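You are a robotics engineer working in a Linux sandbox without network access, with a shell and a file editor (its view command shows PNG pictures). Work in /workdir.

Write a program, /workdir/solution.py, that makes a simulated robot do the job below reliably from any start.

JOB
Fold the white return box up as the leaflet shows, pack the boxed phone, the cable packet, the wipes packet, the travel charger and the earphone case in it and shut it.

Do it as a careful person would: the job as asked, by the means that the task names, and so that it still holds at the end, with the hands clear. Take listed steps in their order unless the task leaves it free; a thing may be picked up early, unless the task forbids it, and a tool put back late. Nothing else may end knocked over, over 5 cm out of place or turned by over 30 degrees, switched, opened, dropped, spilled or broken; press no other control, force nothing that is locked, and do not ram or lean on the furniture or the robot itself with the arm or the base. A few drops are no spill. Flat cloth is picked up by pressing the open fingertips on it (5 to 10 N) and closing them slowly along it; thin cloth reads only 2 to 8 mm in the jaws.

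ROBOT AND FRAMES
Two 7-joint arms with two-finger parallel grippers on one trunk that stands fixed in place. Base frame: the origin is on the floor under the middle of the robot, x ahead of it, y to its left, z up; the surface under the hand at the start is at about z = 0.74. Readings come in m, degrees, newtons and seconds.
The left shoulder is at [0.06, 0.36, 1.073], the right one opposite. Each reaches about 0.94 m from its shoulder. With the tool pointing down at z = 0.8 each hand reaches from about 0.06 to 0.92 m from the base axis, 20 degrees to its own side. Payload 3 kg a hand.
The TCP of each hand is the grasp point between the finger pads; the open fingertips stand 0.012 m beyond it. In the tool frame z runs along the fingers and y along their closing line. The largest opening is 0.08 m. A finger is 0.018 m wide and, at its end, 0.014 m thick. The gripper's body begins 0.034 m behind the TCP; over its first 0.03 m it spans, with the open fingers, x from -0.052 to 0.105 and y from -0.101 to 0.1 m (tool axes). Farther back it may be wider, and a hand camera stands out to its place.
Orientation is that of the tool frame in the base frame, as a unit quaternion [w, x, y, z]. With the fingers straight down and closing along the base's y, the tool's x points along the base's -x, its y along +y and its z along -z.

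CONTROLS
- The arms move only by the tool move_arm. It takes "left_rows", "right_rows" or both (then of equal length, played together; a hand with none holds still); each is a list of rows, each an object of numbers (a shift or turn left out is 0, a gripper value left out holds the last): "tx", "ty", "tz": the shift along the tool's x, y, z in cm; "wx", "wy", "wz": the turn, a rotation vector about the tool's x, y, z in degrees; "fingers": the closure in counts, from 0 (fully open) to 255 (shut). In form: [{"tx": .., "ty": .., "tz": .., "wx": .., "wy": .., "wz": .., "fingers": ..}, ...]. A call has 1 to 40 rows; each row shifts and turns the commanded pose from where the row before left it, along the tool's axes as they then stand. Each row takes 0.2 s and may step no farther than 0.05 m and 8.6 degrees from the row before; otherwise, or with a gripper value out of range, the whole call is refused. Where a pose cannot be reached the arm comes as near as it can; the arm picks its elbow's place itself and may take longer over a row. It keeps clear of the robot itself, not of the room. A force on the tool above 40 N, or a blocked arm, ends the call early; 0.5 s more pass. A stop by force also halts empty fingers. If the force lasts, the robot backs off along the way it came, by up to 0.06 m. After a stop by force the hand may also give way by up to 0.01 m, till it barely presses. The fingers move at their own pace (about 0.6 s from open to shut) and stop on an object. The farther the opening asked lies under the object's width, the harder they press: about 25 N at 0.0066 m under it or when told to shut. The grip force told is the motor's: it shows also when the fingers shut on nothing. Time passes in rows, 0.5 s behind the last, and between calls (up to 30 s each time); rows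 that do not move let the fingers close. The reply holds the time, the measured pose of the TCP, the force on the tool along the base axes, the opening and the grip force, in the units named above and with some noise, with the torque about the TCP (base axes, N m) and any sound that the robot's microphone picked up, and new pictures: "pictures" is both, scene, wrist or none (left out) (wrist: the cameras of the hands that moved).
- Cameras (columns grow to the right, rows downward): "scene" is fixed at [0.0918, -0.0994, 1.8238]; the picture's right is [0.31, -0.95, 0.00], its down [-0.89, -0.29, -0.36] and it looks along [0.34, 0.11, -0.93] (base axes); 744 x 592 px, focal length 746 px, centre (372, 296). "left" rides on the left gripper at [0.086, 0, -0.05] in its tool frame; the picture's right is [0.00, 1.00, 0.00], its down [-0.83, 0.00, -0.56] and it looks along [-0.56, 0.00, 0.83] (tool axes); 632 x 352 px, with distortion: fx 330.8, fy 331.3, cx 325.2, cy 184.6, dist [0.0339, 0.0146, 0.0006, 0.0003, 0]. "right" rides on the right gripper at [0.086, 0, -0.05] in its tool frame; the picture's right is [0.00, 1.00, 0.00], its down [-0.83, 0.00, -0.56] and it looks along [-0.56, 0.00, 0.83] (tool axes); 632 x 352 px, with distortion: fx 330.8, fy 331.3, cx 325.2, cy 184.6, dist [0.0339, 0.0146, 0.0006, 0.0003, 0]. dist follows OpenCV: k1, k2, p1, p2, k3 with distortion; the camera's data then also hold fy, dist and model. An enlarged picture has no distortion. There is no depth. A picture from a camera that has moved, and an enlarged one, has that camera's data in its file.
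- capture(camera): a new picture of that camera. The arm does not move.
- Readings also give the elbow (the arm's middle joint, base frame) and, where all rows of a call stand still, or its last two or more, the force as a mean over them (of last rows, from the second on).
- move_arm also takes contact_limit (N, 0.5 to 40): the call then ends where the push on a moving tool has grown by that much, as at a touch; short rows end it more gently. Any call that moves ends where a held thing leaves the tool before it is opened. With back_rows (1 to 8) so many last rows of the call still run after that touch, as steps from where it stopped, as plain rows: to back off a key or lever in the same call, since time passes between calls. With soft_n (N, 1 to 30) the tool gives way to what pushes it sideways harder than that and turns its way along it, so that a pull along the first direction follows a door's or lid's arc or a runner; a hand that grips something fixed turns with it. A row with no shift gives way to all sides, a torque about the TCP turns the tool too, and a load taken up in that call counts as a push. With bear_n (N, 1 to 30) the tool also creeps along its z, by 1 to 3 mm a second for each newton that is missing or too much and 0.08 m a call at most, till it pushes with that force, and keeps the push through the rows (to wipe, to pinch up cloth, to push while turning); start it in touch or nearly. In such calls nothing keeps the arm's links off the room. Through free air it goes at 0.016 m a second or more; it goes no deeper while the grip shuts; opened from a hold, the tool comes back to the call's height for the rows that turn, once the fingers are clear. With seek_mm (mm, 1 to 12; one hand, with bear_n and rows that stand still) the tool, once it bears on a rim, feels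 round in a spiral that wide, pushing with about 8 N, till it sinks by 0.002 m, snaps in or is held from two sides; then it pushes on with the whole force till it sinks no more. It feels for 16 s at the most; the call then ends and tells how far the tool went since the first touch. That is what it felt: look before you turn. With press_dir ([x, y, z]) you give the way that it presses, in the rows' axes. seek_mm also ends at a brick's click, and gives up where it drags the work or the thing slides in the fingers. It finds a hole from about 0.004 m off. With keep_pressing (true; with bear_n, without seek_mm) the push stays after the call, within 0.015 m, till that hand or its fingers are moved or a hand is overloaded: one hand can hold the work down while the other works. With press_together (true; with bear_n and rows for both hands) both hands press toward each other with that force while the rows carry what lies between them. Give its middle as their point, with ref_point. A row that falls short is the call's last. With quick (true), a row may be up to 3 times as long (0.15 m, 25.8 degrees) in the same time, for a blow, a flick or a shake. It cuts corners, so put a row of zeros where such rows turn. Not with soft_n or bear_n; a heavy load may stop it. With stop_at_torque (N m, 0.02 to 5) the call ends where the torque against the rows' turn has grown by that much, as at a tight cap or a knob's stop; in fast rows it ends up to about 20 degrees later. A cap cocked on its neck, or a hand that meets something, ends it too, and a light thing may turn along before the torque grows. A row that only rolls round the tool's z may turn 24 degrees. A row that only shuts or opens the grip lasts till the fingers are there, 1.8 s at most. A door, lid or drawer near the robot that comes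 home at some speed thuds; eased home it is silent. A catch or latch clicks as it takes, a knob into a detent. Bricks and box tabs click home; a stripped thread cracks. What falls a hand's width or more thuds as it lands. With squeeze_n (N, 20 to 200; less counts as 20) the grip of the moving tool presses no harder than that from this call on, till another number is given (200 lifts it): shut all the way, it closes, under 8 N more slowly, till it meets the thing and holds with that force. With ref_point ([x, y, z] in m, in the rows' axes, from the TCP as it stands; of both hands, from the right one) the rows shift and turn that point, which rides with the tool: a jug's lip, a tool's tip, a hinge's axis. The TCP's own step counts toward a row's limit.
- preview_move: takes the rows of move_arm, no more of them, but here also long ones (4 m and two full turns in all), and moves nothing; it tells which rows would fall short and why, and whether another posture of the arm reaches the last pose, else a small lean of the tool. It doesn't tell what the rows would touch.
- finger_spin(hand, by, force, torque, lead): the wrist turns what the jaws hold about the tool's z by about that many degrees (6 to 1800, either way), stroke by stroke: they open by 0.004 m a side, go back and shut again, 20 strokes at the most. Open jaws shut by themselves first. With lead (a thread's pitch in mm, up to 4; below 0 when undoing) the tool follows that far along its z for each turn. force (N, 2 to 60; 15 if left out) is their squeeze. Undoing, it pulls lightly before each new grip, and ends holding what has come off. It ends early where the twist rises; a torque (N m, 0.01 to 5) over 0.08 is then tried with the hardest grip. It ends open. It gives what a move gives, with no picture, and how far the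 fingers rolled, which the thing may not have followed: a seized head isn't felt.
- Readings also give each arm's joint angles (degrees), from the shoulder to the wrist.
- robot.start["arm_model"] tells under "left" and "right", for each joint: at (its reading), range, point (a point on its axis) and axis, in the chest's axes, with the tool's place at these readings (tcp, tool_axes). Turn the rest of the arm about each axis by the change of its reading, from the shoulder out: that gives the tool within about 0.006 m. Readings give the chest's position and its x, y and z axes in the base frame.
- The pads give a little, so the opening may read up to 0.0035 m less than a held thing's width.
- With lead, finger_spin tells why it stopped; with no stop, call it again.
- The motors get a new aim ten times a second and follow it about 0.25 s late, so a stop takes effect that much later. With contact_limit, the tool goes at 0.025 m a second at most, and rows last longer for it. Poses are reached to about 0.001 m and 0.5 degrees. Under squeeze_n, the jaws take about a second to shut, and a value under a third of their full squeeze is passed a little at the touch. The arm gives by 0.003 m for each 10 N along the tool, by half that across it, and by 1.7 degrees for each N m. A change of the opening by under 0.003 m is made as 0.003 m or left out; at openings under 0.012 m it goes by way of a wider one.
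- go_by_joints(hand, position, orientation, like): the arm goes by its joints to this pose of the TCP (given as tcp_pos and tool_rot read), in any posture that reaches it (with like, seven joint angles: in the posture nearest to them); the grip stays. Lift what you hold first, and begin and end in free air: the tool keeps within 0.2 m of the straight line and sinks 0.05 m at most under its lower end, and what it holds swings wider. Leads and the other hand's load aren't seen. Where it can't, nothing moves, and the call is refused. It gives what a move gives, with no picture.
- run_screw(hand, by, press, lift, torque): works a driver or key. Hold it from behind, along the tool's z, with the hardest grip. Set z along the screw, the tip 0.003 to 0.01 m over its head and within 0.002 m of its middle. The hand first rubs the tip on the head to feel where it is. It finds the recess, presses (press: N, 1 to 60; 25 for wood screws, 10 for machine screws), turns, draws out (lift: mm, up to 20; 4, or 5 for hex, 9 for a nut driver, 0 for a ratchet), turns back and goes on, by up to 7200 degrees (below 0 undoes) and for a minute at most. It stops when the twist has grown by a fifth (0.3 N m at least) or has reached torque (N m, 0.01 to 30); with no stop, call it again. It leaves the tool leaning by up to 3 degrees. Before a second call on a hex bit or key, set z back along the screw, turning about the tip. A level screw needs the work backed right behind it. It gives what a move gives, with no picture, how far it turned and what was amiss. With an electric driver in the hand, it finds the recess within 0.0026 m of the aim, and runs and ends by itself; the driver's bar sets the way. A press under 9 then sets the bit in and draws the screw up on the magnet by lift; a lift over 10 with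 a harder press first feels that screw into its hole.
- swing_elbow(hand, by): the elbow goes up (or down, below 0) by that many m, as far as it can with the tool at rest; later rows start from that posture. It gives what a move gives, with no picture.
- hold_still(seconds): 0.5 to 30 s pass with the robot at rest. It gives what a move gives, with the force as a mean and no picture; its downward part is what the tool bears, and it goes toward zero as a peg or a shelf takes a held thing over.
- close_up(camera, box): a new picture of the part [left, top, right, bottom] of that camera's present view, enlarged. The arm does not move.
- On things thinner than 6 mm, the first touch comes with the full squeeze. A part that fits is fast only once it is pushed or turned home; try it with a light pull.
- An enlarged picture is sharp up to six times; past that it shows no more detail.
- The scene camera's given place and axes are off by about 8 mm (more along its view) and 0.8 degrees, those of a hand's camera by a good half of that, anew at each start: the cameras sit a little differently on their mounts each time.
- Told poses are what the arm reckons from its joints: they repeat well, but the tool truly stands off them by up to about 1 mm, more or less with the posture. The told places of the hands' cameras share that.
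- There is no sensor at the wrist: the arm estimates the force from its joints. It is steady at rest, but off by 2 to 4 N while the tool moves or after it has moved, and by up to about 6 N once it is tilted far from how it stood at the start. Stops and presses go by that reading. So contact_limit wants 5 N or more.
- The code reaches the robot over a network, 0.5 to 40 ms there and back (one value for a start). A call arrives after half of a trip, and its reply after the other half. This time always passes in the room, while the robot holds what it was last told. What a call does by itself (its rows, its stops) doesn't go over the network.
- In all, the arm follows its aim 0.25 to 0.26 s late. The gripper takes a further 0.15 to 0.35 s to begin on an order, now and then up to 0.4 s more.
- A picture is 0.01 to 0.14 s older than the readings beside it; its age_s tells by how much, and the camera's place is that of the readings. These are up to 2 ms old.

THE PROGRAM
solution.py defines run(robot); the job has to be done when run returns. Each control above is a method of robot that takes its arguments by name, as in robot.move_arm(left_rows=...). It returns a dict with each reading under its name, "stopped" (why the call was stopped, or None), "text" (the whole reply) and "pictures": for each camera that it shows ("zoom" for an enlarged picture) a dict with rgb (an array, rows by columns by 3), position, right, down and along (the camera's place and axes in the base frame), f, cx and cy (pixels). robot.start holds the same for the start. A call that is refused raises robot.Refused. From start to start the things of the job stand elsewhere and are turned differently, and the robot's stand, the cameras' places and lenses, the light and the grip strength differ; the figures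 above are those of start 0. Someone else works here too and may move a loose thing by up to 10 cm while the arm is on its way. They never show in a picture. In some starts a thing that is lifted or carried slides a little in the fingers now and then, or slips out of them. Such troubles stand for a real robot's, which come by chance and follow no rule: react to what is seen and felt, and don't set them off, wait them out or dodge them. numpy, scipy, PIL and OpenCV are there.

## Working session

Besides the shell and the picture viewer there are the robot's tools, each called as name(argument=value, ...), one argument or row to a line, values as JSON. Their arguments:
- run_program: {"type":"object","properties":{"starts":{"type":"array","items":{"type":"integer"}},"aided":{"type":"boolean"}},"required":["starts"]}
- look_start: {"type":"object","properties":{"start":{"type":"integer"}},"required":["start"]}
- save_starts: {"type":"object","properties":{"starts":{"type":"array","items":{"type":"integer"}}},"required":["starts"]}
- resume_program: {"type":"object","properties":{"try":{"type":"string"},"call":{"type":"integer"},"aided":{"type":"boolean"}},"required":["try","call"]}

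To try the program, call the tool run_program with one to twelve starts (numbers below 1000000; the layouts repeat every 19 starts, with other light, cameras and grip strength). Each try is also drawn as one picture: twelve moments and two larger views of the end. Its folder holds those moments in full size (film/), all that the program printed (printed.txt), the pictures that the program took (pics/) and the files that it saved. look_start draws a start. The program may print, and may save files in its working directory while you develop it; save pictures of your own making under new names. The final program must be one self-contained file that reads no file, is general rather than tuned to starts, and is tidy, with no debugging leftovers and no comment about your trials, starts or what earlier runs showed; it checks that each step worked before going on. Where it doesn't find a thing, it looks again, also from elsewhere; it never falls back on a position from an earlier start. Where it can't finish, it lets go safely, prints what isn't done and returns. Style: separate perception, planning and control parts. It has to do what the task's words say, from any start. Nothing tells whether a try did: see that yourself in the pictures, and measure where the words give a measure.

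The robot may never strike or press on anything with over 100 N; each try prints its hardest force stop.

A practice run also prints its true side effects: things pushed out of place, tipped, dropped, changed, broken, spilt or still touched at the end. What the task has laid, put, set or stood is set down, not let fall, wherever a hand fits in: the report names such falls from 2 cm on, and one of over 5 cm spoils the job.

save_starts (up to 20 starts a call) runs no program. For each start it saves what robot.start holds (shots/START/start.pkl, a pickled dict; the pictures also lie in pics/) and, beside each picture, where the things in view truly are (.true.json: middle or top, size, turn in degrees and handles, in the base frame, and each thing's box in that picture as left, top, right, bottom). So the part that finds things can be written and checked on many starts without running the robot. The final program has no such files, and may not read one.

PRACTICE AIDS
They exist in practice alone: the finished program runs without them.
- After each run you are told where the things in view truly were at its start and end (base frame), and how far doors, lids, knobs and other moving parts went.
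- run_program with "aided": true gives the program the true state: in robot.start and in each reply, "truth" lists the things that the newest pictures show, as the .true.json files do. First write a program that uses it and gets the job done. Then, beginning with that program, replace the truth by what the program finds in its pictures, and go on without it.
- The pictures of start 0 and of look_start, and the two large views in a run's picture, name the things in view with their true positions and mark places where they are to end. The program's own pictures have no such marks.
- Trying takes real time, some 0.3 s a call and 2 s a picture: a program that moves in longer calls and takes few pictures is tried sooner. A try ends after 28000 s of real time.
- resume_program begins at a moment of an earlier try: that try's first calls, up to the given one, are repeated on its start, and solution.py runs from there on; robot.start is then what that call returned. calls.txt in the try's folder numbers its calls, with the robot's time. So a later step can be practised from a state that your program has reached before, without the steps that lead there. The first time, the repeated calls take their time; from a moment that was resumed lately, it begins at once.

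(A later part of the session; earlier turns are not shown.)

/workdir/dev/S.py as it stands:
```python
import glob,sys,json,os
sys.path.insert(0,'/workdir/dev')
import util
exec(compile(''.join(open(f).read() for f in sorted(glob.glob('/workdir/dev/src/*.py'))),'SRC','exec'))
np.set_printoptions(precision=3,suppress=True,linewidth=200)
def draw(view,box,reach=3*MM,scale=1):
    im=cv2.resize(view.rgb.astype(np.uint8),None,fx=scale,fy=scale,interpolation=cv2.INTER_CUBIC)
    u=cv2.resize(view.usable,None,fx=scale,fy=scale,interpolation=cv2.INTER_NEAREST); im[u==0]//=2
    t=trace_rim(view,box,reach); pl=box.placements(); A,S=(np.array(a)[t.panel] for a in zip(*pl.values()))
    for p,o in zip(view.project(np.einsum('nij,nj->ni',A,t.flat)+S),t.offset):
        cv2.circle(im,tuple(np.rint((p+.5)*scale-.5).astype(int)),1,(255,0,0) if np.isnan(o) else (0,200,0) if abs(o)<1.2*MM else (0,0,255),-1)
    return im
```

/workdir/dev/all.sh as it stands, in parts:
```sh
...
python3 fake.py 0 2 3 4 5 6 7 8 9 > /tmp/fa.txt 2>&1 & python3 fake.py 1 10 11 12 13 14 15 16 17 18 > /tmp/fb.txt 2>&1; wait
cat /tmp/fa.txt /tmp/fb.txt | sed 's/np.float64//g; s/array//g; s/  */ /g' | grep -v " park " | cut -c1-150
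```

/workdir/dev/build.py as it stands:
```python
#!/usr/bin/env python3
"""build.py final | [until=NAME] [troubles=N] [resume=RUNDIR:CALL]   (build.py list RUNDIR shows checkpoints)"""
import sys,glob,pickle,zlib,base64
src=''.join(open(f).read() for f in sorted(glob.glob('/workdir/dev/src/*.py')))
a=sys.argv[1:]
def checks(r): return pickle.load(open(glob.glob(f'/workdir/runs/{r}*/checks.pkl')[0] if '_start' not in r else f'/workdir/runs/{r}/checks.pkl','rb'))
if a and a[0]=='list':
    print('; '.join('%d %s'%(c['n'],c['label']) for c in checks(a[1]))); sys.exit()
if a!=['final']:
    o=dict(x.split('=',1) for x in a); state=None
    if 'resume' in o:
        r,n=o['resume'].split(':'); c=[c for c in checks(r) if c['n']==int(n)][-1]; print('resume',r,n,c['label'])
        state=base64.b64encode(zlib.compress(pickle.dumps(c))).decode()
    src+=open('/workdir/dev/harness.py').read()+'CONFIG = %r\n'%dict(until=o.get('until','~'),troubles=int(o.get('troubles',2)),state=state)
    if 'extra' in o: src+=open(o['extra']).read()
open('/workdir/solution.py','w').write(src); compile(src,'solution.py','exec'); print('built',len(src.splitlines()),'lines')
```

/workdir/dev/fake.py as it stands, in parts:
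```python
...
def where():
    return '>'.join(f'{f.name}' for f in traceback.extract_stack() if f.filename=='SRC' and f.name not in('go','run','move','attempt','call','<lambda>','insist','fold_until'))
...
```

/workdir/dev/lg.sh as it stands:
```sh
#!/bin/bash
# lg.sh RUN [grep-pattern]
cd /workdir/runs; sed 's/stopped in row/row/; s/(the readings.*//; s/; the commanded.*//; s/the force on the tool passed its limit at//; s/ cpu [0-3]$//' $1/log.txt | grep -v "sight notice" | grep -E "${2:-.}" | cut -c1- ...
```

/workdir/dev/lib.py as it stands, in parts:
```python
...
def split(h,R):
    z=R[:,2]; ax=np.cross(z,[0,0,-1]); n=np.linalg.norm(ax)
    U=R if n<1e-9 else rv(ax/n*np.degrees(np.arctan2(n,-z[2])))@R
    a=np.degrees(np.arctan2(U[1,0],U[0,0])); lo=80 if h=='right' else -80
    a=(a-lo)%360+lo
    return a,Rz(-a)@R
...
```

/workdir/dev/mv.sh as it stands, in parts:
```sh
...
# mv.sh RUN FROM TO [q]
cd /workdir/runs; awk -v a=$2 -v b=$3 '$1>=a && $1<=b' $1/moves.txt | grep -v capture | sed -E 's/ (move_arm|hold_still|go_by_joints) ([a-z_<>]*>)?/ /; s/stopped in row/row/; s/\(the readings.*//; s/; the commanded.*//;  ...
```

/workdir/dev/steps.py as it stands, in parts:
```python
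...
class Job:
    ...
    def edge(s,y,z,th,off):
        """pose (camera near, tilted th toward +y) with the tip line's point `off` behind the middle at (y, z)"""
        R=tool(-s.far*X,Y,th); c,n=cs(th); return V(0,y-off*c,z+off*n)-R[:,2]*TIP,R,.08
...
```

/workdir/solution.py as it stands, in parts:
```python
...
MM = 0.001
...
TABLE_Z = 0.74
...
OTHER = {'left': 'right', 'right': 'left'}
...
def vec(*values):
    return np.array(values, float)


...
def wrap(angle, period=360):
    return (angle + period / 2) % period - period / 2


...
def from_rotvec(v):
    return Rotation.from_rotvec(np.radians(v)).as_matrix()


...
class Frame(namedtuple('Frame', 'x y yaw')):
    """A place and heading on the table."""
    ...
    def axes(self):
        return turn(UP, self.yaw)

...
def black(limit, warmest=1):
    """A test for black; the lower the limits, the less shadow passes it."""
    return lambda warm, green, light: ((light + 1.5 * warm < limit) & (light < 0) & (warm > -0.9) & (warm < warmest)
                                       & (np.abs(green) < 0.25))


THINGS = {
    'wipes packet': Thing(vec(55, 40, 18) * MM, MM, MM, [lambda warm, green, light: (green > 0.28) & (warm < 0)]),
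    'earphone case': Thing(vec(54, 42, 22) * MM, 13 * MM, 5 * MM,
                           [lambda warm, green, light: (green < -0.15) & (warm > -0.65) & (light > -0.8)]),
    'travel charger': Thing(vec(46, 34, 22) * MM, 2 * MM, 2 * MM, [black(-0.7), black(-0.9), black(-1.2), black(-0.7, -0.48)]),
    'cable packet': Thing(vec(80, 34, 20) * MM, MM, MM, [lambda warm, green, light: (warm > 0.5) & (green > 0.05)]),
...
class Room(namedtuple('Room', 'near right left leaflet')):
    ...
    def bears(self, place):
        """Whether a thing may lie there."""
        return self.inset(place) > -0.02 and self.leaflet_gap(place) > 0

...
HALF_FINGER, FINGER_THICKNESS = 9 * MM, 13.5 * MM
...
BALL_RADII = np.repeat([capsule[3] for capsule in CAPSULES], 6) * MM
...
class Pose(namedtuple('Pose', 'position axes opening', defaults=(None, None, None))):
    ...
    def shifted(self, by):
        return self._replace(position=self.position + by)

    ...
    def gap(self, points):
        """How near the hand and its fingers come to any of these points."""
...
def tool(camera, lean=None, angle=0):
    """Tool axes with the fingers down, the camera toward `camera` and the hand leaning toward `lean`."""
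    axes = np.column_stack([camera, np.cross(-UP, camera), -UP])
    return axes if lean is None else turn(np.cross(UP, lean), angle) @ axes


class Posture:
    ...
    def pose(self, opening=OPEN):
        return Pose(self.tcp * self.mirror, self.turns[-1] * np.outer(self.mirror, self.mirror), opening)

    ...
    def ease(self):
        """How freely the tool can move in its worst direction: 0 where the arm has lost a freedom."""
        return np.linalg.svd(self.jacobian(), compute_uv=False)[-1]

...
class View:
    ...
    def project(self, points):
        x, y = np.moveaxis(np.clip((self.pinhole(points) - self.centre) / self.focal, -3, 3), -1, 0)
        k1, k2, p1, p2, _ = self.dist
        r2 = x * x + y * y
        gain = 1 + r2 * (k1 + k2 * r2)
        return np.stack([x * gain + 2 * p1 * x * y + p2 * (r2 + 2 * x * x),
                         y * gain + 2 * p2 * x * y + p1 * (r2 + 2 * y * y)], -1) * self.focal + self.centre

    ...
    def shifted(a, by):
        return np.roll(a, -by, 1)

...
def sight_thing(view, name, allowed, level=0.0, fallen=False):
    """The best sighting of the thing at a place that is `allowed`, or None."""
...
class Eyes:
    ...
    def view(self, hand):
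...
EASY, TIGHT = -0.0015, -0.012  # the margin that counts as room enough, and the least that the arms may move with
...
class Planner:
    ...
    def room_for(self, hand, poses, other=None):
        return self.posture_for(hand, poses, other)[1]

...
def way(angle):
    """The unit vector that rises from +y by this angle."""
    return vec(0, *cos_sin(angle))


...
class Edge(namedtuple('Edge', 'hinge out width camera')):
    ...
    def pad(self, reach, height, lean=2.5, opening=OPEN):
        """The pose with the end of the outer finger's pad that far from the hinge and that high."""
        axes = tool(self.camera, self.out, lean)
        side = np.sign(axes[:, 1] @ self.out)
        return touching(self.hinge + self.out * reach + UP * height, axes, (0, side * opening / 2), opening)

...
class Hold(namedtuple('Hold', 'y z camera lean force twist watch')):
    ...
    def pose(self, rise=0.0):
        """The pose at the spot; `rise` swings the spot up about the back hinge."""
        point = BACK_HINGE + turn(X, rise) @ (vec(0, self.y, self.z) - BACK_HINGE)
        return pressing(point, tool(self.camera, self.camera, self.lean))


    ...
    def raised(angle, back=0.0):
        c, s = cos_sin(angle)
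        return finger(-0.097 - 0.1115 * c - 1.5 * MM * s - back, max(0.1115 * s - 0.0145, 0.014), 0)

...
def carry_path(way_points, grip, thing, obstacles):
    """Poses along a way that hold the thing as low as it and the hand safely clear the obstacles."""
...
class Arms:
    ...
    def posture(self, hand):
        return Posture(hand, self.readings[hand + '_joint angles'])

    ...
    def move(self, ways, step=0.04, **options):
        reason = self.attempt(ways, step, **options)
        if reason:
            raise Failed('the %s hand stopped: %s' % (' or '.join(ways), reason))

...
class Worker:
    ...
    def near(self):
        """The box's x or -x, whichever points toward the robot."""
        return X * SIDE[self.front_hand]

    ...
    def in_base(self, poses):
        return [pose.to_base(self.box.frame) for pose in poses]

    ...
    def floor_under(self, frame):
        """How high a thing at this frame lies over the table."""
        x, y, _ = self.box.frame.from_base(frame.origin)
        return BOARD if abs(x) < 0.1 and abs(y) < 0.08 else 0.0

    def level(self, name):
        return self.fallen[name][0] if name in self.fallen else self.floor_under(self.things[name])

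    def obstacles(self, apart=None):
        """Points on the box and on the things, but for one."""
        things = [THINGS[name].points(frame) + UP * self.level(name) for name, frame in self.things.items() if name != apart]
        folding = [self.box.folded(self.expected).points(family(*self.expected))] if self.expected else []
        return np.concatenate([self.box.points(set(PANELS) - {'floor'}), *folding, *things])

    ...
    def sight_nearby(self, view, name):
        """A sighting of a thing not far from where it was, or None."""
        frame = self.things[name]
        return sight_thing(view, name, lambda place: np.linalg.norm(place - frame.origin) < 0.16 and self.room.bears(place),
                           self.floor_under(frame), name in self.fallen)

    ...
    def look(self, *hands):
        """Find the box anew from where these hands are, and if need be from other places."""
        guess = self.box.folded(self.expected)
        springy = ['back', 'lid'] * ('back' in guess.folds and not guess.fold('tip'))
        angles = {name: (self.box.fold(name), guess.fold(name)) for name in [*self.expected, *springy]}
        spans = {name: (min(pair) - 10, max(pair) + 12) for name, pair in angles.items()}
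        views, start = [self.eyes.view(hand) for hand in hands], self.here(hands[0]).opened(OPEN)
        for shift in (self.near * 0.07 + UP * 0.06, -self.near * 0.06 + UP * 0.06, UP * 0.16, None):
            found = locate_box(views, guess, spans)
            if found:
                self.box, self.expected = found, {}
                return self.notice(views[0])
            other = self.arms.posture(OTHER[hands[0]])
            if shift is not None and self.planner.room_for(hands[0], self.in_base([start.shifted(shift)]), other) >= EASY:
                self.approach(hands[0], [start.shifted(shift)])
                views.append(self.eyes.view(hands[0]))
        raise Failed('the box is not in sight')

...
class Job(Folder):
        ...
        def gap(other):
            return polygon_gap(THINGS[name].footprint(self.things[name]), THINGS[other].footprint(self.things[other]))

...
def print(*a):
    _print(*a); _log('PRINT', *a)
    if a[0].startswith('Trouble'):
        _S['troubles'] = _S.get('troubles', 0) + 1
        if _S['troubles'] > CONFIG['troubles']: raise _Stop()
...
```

```bash
cd /workdir/dev; ./lg.sh 073_start38 "." 130 | head -30; grep "fold_lid_rims>bend>lift " ../runs/073_start38/moves.txt | sed -E 's/ (move_arm|hold_still|go_by_joints) ([a-z_<>]*>)?/ /; s/stopped in row/row/; s/\(the readings.*//; s/ T\[[^]]*\]//; s/ \| / /; s/the force.*//' | head -14 | cut -c1-130
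```

```text
393 t610 == fold the lid's wings and flap
400 t615 look inspect moved 1 err[0.5 1.1] 0.2 flap 19/26 *back 30/29 *lid 5/6
415 t639 look inspect moved 3 err[0.1 1.4] 0.1 flap 19/26 *back 30/29 *lid 4/5
418 t641 look hold moved 0 err[0.2 1.7] 0.2 flap 19/26 *back 28/29 *lid 7/5
420 t644 look hold moved 1 err[-0.7 1.2] 0.2 flap 19/26 *back 24/29 *lid 12/5
426 t653 look hold moved 0 err[-0.2 -3.0] 0.0 flap 19/26
437 t674 look lift moved 1 err[-1.3 -2.6] -0.3 flap 19/26 *wing+ 9/10
446 t692 look lift moved 0 err[-1.7 -2.5] -0.3 flap 19/26 *wing+ 22/24
454 t709 look bend moved 0 err[-1.5 -2.3] -0.3 flap 19/26 *wing+ 89/89
464 t727 look lift moved 0 err[-1.2 -3.1] -0.5 flap 19/26 *wing- 9/10
474 t746 look lift moved 0 err[-1.1 -3.0] 0.4 flap 19/26 *wing- 22/24
482 t763 look bend moved 0 err[-1.2 -2.7] 0.3 flap 19/26 *wing- 85/86
492 t783 look bend moved 0 err[-1.3 -2.8] 0.4 *flap 58/60
492 t783 end cpu 12 side+ 91 side- 89 front 90 top 86 inner 93 back 27 lid 2 flap 60 wing+ 89 wing- 86 ear++ 88 ear+- 90 ear-+ 90 
429 t658.4 lift H[1 -2 25] r [110.0 226.0 34.7] F[-0 2 2] w79.8 q[32 14 -6 165 -18 -1 -44]  
430 t659.7 lift H[1 -3 25] r [110.1 225.9 14.4] F[0 1 7] w79.6 q[34 19 -8 164 -19 -5 -44]  
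431 t662.6 lift H[0 -3 24] r [102.3 225.8 14.1] F[3 -1 7] w80.0 q[31 19 -6 162 -19 -4 -44]  
432 t663.7 lift H[0 -3 24] r [101.9 225.7 13.9] F[11 -3 7] w80.0 q[31 19 -6 162 -19 -3 -44]  
433 t664.8 lift H[-0 -3 24] r [101.7 225.7 13.7] F[18 -3 9] w80.0 q[30 19 -5 162 -19 -3 -44]  
434 t671.0 lift H[-3 -2 23] r [109.9 226.1 65.8] F[1 1 0] w79.8 q[15 5 12 166 -9 8 -53]  
439 t677.4 lift H[-1 -2 25] r [110.6 226.2 34.0] F[-0 -1 0] w79.8 q[32 14 -6 165 -18 -1 -46]  
440 t678.7 lift H[-2 -1 24] r [109.8 226.3 14.2] F[-1 1 5] w79.6 q[33 19 -7 163 -18 -4 -46]  
441 t681.7 lift H[-2 -1 24] r [102.5 226.1 14.1] F[4 0 6] w80.0 q[31 19 -6 162 -18 -3 -46]  
442 t682.8 lift H[-3 -1 24] r [102.2 226.0 13.9] F[12 -1 6] w80.0 q[30 19 -5 162 -18 -3 -46]  
443 t688.9 lift H[-3 -0 23] r [109.9 226.4 65.4] F[1 -2 -1] w79.8 q[14 6 13 166 -8 8 -55]  
456 t711.8 lift H[-2 -2 25] r [-110.4 225.9 35.1] F[-0 0 -0] w79.8 q[-7 33 22 125 -25 29 -55]  
457 t713.1 lift H[-3 -1 24] r [-110.2 225.8 14.4] F[2 -0 4] w79.4 q[-6 36 20 124 -27 26 -54]  
458 t716.1 lift H[-2 -1 24] r [-102.7 226.1 13.8] F[-3 1 3] w79.8 q[-6 36 20 125 -27 25 -53]  
```

```bash
cd /workdir/dev; python3 build.py final; cd ..; python3 -m pyflakes solution.py 2>&1 | head; awk 'length>125' solution.py | wc -l; awk '{print length}' solution.py | sort -n | tail -3; grep -n -i "truth\|open(\|debug\|todo\|start [0-9]\|layout\|pickle\|trial" solution.py; python3 - <<'EOF'
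import ast,re
s=open('/workdir/solution.py').read(); t=ast.parse(s)
names=set()
for n in ast.walk(t):
    if isinstance(n,(ast.FunctionDef,ast.ClassDef)): names.add(n.name)
for n in t.body:
    if isinstance(n,ast.Assign):
        for x in ast.walk(n.targets[0]):
            if isinstance(x,ast.Name): names.add(x.id)
print([n for n in names if len(re.findall(r'\b'+n+r'\b',s))<2])
# unused locals / args
for f in ast.walk(t):
    if isinstance(f,ast.FunctionDef):
        st={x.id for x in ast.walk(f) if isinstance(x,ast.Name) and isinstance(x.ctx,ast.Store)}|{a.arg for a in f.args.args}
        ld={x.id for x in ast.walk(f) if isinstance(x,ast.Name) and isinstance(x.ctx,ast.Load)}
        u=st-ld-{'_','self','cls'}
        if u: print(f.name,u)
EOF
awk 'length>125 {print NR": "$0}' solution.py; cp solution.py dev/final_v1.py
```

```text
built 2281 lines
python3.13: No module named pyflakes
5
126
127
129
['run']
243:     'travel charger': Thing(vec(46, 34, 22) * MM, 2 * MM, 2 * MM, [black(-0.7), black(-0.9), black(-1.2), black(-0.7, -0.48)]),
703:     seen = [view.at(view.board, pixels)[view.at(view.usable, pixels) > 0] for view in views for pixels in [view.project(points)]]
954:             least = min(least, self.clearance(posture, other), (posture.play() - 8) * 1.5 * MM, (posture.ease() - 0.06) * 0.1)
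986:             gaps = [pose.gap(near), (np.linalg.norm(near[::5, None] - balls, axis=2) - BALL_RADII).min()] if len(near) else []
994:             for shift in (UP * 0.06, vec(-0.05, 0, 0.06), own * 0.08 + UP * 0.06, vec(-0.05, 0, 0.15), own * 0.2, own * 0.32):
```

```bash
cd /workdir; awk 'length>120 {print NR": "$0}' solution.py
```

```text
243:     'travel charger': Thing(vec(46, 34, 22) * MM, 2 * MM, 2 * MM, [black(-0.7), black(-0.9), black(-1.2), black(-0.7, -0.48)]),
245:     'boxed phone': Thing(vec(132, 58, 17) * MM, MM, MM, [lambda warm, green, light: (warm < -0.8) & (np.abs(green) < 0.3)])}
288:             (4, (0, 0, 390), (0, 0, 490), 60), (4, (0, 80, 500), (0, 80, 660), 35), (5, (0, -10, 700), (0, 70, 700), 52),
519:     return np.stack(np.meshgrid(np.arange(x0, x1, step), np.arange(y0, y1, step), [TABLE_Z], indexing='ij'), -1)[:, :, 0]
703:     seen = [view.at(view.board, pixels)[view.at(view.usable, pixels) > 0] for view in views for pixels in [view.project(points)]]
788:         return np.append(np.where(cut, np.minimum(error, 0), error) / scale.mean() / MM, [2 * blur, *np.divide(perch, 12)])
791:         return min((least_squares(errors, start, x_scale=[MM, MM, 2, 1, 2, 4, 4][:len(start)], loss='soft_l1', max_nfev=25)
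888:     upright = from_rotvec(across / max(np.linalg.norm(across), 1e-9) * np.degrees(np.arccos(min(1, -axes[2, 2])))) @ axes
901:         count = max(np.linalg.norm(end.position - start.position) / step, np.hypot(np.linalg.norm(tilt), last - first) / 8)
954:             least = min(least, self.clearance(posture, other), (posture.play() - 8) * 1.5 * MM, (posture.ease() - 0.06) * 0.1)
986:             gaps = [pose.gap(near), (np.linalg.norm(near[::5, None] - balls, axis=2) - BALL_RADII).min()] if len(near) else []
994:             for shift in (UP * 0.06, vec(-0.05, 0, 0.06), own * 0.08 + UP * 0.06, vec(-0.05, 0, 0.15), own * 0.2, own * 0.32):
997:             hub = Pose(vec(min(0.52, self.room.leaflet.x - 0.2), SIDE[start.hand] * 0.26, TABLE_Z + 0.25), end.pose().axes)
1180:     path = [raised(35, 6 * MM).at_height(0.142), raised(35, 6 * MM)] + [raised(angle) for angle in np.linspace(35, 75, 5)]
1219:         return touching(point - min(below, point[2] - 0.009) * way(90 - lean), tool(Y, Y, lean), (-HALF_FINGER, 0), 0.06)
1258: # Where a thing goes: the jaws close over its length (0) or width (1), along the box's x or y, off its middle by a share.
1284:     xs = [x for x in np.arange(room.near + 0.168, 0.61, 0.003) if room.leaflet_gap(hand + X * (x + reach)).min() > 0.002]
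1289:     """Where to fold the lid's wings: farther out, if the near one would be at the table's edge or too near for the arm."""
1295:     return [Frame(*values) for values in np.linspace(start, (end.x, end.y, start.yaw + wrap(end.yaw - start.yaw)), count)]
1325:     """Grips on a thing that lies at `frame`, for pairs of a lean and a skew, with the jaws open by `spare` more than it.
1531:         things = [THINGS[name].points(frame) + UP * self.level(name) for name, frame in self.things.items() if name != apart]
1591:         return sight_thing(view, name, lambda place: np.linalg.norm(place - frame.origin) < 0.16 and self.room.bears(place),
1621:             if shift is not None and self.planner.room_for(hands[0], self.in_base([start.shifted(shift)]), other) >= EASY:
1742:             self.go(hand, [edge.pad(edge.width + 2 * MM, table), edge.pad(edge.width - depth, table - 2.5 * MM)], step=MM)
2125:                 self.arms.move({hand: carry_path([self.arms.aims[hand], start], grip, THINGS[name], self.obstacles(name))})
2156:         neighbours = [other for other in self.things if other != name and other not in self.packed and gap(other) < 0.04]
```

```bash
cd /workdir/dev; cat > wrap.py <<'EOF'
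import glob
R=[
("2 * MM, 2 * MM, [black(-0.7),","2 * MM, 2 * MM,\n                            [black(-0.7),"),
("MM, MM, [lambda warm, green, light: (warm < -0.8)","MM, MM,\n                         [lambda warm, green, light: (warm < -0.8)"),
("(0, 80, 660), 35), (5, (0, -10, 700), (0, 70, 700), 52),\n            (5, (0, 0, 700), (-88, 0, 700), 50), (5, (-88, 0, 655), (-88, 0, 775), 46),\n            (6, (-88, -72, 835), (-88, 72, 835), 31), (6, (-88, -85, 856), (-88, 85, 856), 18),\n            (6, (-120",
 "(0, 80, 660), 35),\n            (5, (0, -10, 700), (0, 70, 700), 52), (5, (0, 0, 700), (-88, 0, 700), 50),\n            (5, (-88, 0, 655), (-88, 0, 775), 46), (6, (-88, -72, 835), (-88, 72, 835), 31),\n            (6, (-88, -85, 856), (-88, 85, 856), 18), (6, (-120"),
("    return np.stack(np.meshgrid(np.arange(x0, x1, step), np.arange(y0, y1, step), [TABLE_Z], indexing='ij'), -1)[:, :, 0]",
 "    axes = np.meshgrid(np.arange(x0, x1, step), np.arange(y0, y1, step), [TABLE_Z], indexing='ij')\n    return np.stack(axes, -1)[:, :, 0]"),
("> 0] for view in views for pixels in [view.project(points)]]","> 0]\n            for view in views for pixels in [view.project(points)]]"),
("        return np.append(np.where(cut, np.minimum(error, 0), error) / scale.mean() / MM, [2 * blur,","        return np.append(np.where(cut, np.minimum(error, 0), error) / scale.mean() / MM,\n                         [2 * blur,"),
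("loss='soft_l1', max_nfev=25)\n                    for start in starts)","loss='soft_l1',\n                                  max_nfev=25) for start in starts)"),
("    upright = from_rotvec(across / max(np.linalg.norm(across), 1e-9) * np.degrees(np.arccos(min(1, -axes[2, 2])))) @ axes",
 "    lean = np.degrees(np.arccos(min(1, -axes[2, 2])))\n    upright = from_rotvec(across / max(np.linalg.norm(across), 1e-9) * lean) @ axes"),
("/ step, np.hypot(np.linalg.norm(tilt)","/ step,\n                    np.hypot(np.linalg.norm(tilt)"),
("* 1.5 * MM, (posture.ease()","* 1.5 * MM,\n                        (posture.ease()"),
("            gaps = [pose.gap(near), (np.linalg.norm(near[::5, None] - balls, axis=2) - BALL_RADII).min()] if len(near) else []",
 "            gaps = ([pose.gap(near), (np.linalg.norm(near[::5, None] - balls, axis=2) - BALL_RADII).min()]\n                    if len(near) else [])"),
("vec(-0.05, 0, 0.15), own * 0.2, own * 0.32):","vec(-0.05, 0, 0.15),\n                          own * 0.2, own * 0.32):"),
("TABLE_Z + 0.25), end.pose().axes)","TABLE_Z + 0.25),\n                       end.pose().axes)"),
("raised(35, 6 * MM)] + [raised(angle)","raised(35, 6 * MM)]\n    path += [raised(angle)"),
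("way(90 - lean), tool(Y, Y, lean), (-HALF_FINGER, 0), 0.06)","way(90 - lean), tool(Y, Y, lean),\n                        (-HALF_FINGER, 0), 0.06)"),
("# Where a thing goes: the jaws close over its length (0) or width (1), along the box's x or y, off its middle by a share.",
 "# Where a thing goes. The jaws close over its length (0) or width (1), along the box's x or y,\n# and off its middle by a share of its other side."),
("0.61, 0.003) if room.leaflet_gap","0.61, 0.003)\n          if room.leaflet_gap"),
("if the near one would be at the table's edge or too near for the arm.","if the near one would be at the table's edge or the robot."),
("    return [Frame(*values) for values in np.linspace(start, (end.x, end.y, start.yaw + wrap(end.yaw - start.yaw)), count)]",
 "    last = end.x, end.y, start.yaw + wrap(end.yaw - start.yaw)\n    return [Frame(*values) for values in np.linspace(start, last, count)]"),
("for pairs of a lean and a skew, with the jaws open by `spare` more than it.","for pairs of a lean and a skew, with `spare` room between the jaws."),
("self.level(name) for name, frame in self.things.items() if name != apart]","self.level(name)\n                  for name, frame in self.things.items() if name != apart]"),
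("        frame = self.things[name]\n        return sight_thing(view, name, lambda place: np.linalg.norm(place - frame.origin) < 0.16 and self.room.bears(place),\n                           self.floor_under(frame), name in self.fallen)",
 "        def nearby(place):\n            return np.linalg.norm(place - frame.origin) < 0.16 and self.room.bears(place)\n\n        frame = self.things[name]\n        return sight_thing(view, name, nearby, self.floor_under(frame), name in self.fallen)"),
("            other = self.arms.posture(OTHER[hands[0]])\n            if shift is not None and self.planner.room_for(hands[0], self.in_base([start.shifted(shift)]), other) >= EASY:",
 "            if shift is not None and self.planner.room_for(hands[0], self.in_base([start.shifted(shift)]),\n                                                           self.arms.posture(OTHER[hands[0]])) >= EASY:"),
("edge.pad(edge.width - depth, table - 2.5 * MM)], step=MM)\n            for _","edge.pad(edge.width - depth, table - 2.5 * MM)],\n                    step=MM)\n            for _"),
("                self.arms.move({hand: carry_path([self.arms.aims[hand], start], grip, THINGS[name], self.obstacles(name))})",
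 "                way_back = carry_path([self.arms.aims[hand], start], grip, THINGS[name], self.obstacles(name))\n                self.arms.move({hand: way_back})"),
("for other in self.things if other != name and other not in self.packed","for other in self.things\n                      if other != name and other not in self.packed"),
]
F={f:open(f).read() for f in glob.glob('src/*.py')}
for a,b in R:
    hit=[f for f in F if a in F[f]]; assert len(hit)==1 and F[hit[0]].count(a)==1,(a,hit)
    F[hit[0]]=F[hit[0]].replace(a,b)
for f,s in F.items(): open(f,'w').write(s)
EOF
python3 wrap.py && python3 build.py final && awk 'length>120 {print NR": "$0}' ../solution.py; python3 - <<'EOF'
import ast,difflib
a,b=(ast.unparse(ast.parse(open(f).read())).split('\n') for f in('/workdir/dev/final_v1.py','/workdir/solution.py'))
for l in difflib.unified_diff(a,b,lineterm='',n=0):
    if l[0] in '+-': print(l[:150])
EOF
UNTIL="~" timeout 500 python3 fake.py 7 2>&1 | sed 's/np.float64//g; s/array//g; s/  */ /g' | cut -c1-150 | tail -8
```

```text
built 2303 lines
--- 
+++ 
-    return np.stack(np.meshgrid(np.arange(x0, x1, step), np.arange(y0, y1, step), [TABLE_Z], indexing='ij'), -1)[:, :, 0]
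+    axes = np.meshgrid(np.arange(x0, x1, step), np.arange(y0, y1, step), [TABLE_Z], indexing='ij')
+    return np.stack(axes, -1)[:, :, 0]
-    upright = from_rotvec(across / max(np.linalg.norm(across), 1e-09) * np.degrees(np.arccos(min(1, -axes[2, 2])))) @ axes
+    lean = np.degrees(np.arccos(min(1, -axes[2, 2])))
+    upright = from_rotvec(across / max(np.linalg.norm(across), 1e-09) * lean) @ axes
-    path = [raised(35, 6 * MM).at_height(0.142), raised(35, 6 * MM)] + [raised(angle) for angle in np.linspace(35, 75, 5)]
+    path = [raised(35, 6 * MM).at_height(0.142), raised(35, 6 * MM)]
+    path += [raised(angle) for angle in np.linspace(35, 75, 5)]
-    """Where to fold the lid's wings: farther out, if the near one would be at the table's edge or too near for the arm."""
+    """Where to fold the lid's wings: farther out, if the near one would be at the table's edge or the robot."""
-    return [Frame(*values) for values in np.linspace(start, (end.x, end.y, start.yaw + wrap(end.yaw - start.yaw)), count)]
+    last = (end.x, end.y, start.yaw + wrap(end.yaw - start.yaw))
+    return [Frame(*values) for values in np.linspace(start, last, count)]
-    """Grips on a thing that lies at `frame`, for pairs of a lean and a skew, with the jaws open by `spare` more than it.
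+    """Grips on a thing that lies at `frame`, for pairs of a lean and a skew, with `spare` room between the jaws.
+
+        def nearby(place):
+            return np.linalg.norm(place - frame.origin) < 0.16 and self.room.bears(place)
-        return sight_thing(view, name, lambda place: np.linalg.norm(place - frame.origin) < 0.16 and self.room.bears(place), self.floor_under(frame),
+        return sight_thing(view, name, nearby, self.floor_under(frame), name in self.fallen)
-            other = self.arms.posture(OTHER[hands[0]])
-            if shift is not None and self.planner.room_for(hands[0], self.in_base([start.shifted(shift)]), other) >= EASY:
+            if shift is not None and self.planner.room_for(hands[0], self.in_base([start.shifted(shift)]), self.arms.posture(OTHER[hands[0]])) >= EAS
-                self.arms.move({hand: carry_path([self.arms.aims[hand], start], grip, THINGS[name], self.obstacles(name))})
+                way_back = carry_path([self.arms.aims[hand], start], grip, THINGS[name], self.obstacles(name))
+                self.arms.move({hand: way_back})
START 7 [ 0.39 -0.682 0.426] [ 0.84 -0.01 -5. ] box [ 0.62 -0.1 ] 163.0 work [ 0.576 0.035 180. ]
 park cable packet left [ 0.71 0.26 173. ] -> [ 0.66 0.3 173. ] lean 0
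 park boxed phone left [ 0.52 0.27 -48. ] -> [0.51 0.3 0. ] lean 0
 end t=794 calls=543 pics=100 cpu=12
```

```bash
cd /workdir; cp solution.py dev/final_v2.py
```

```text
(no output)
```

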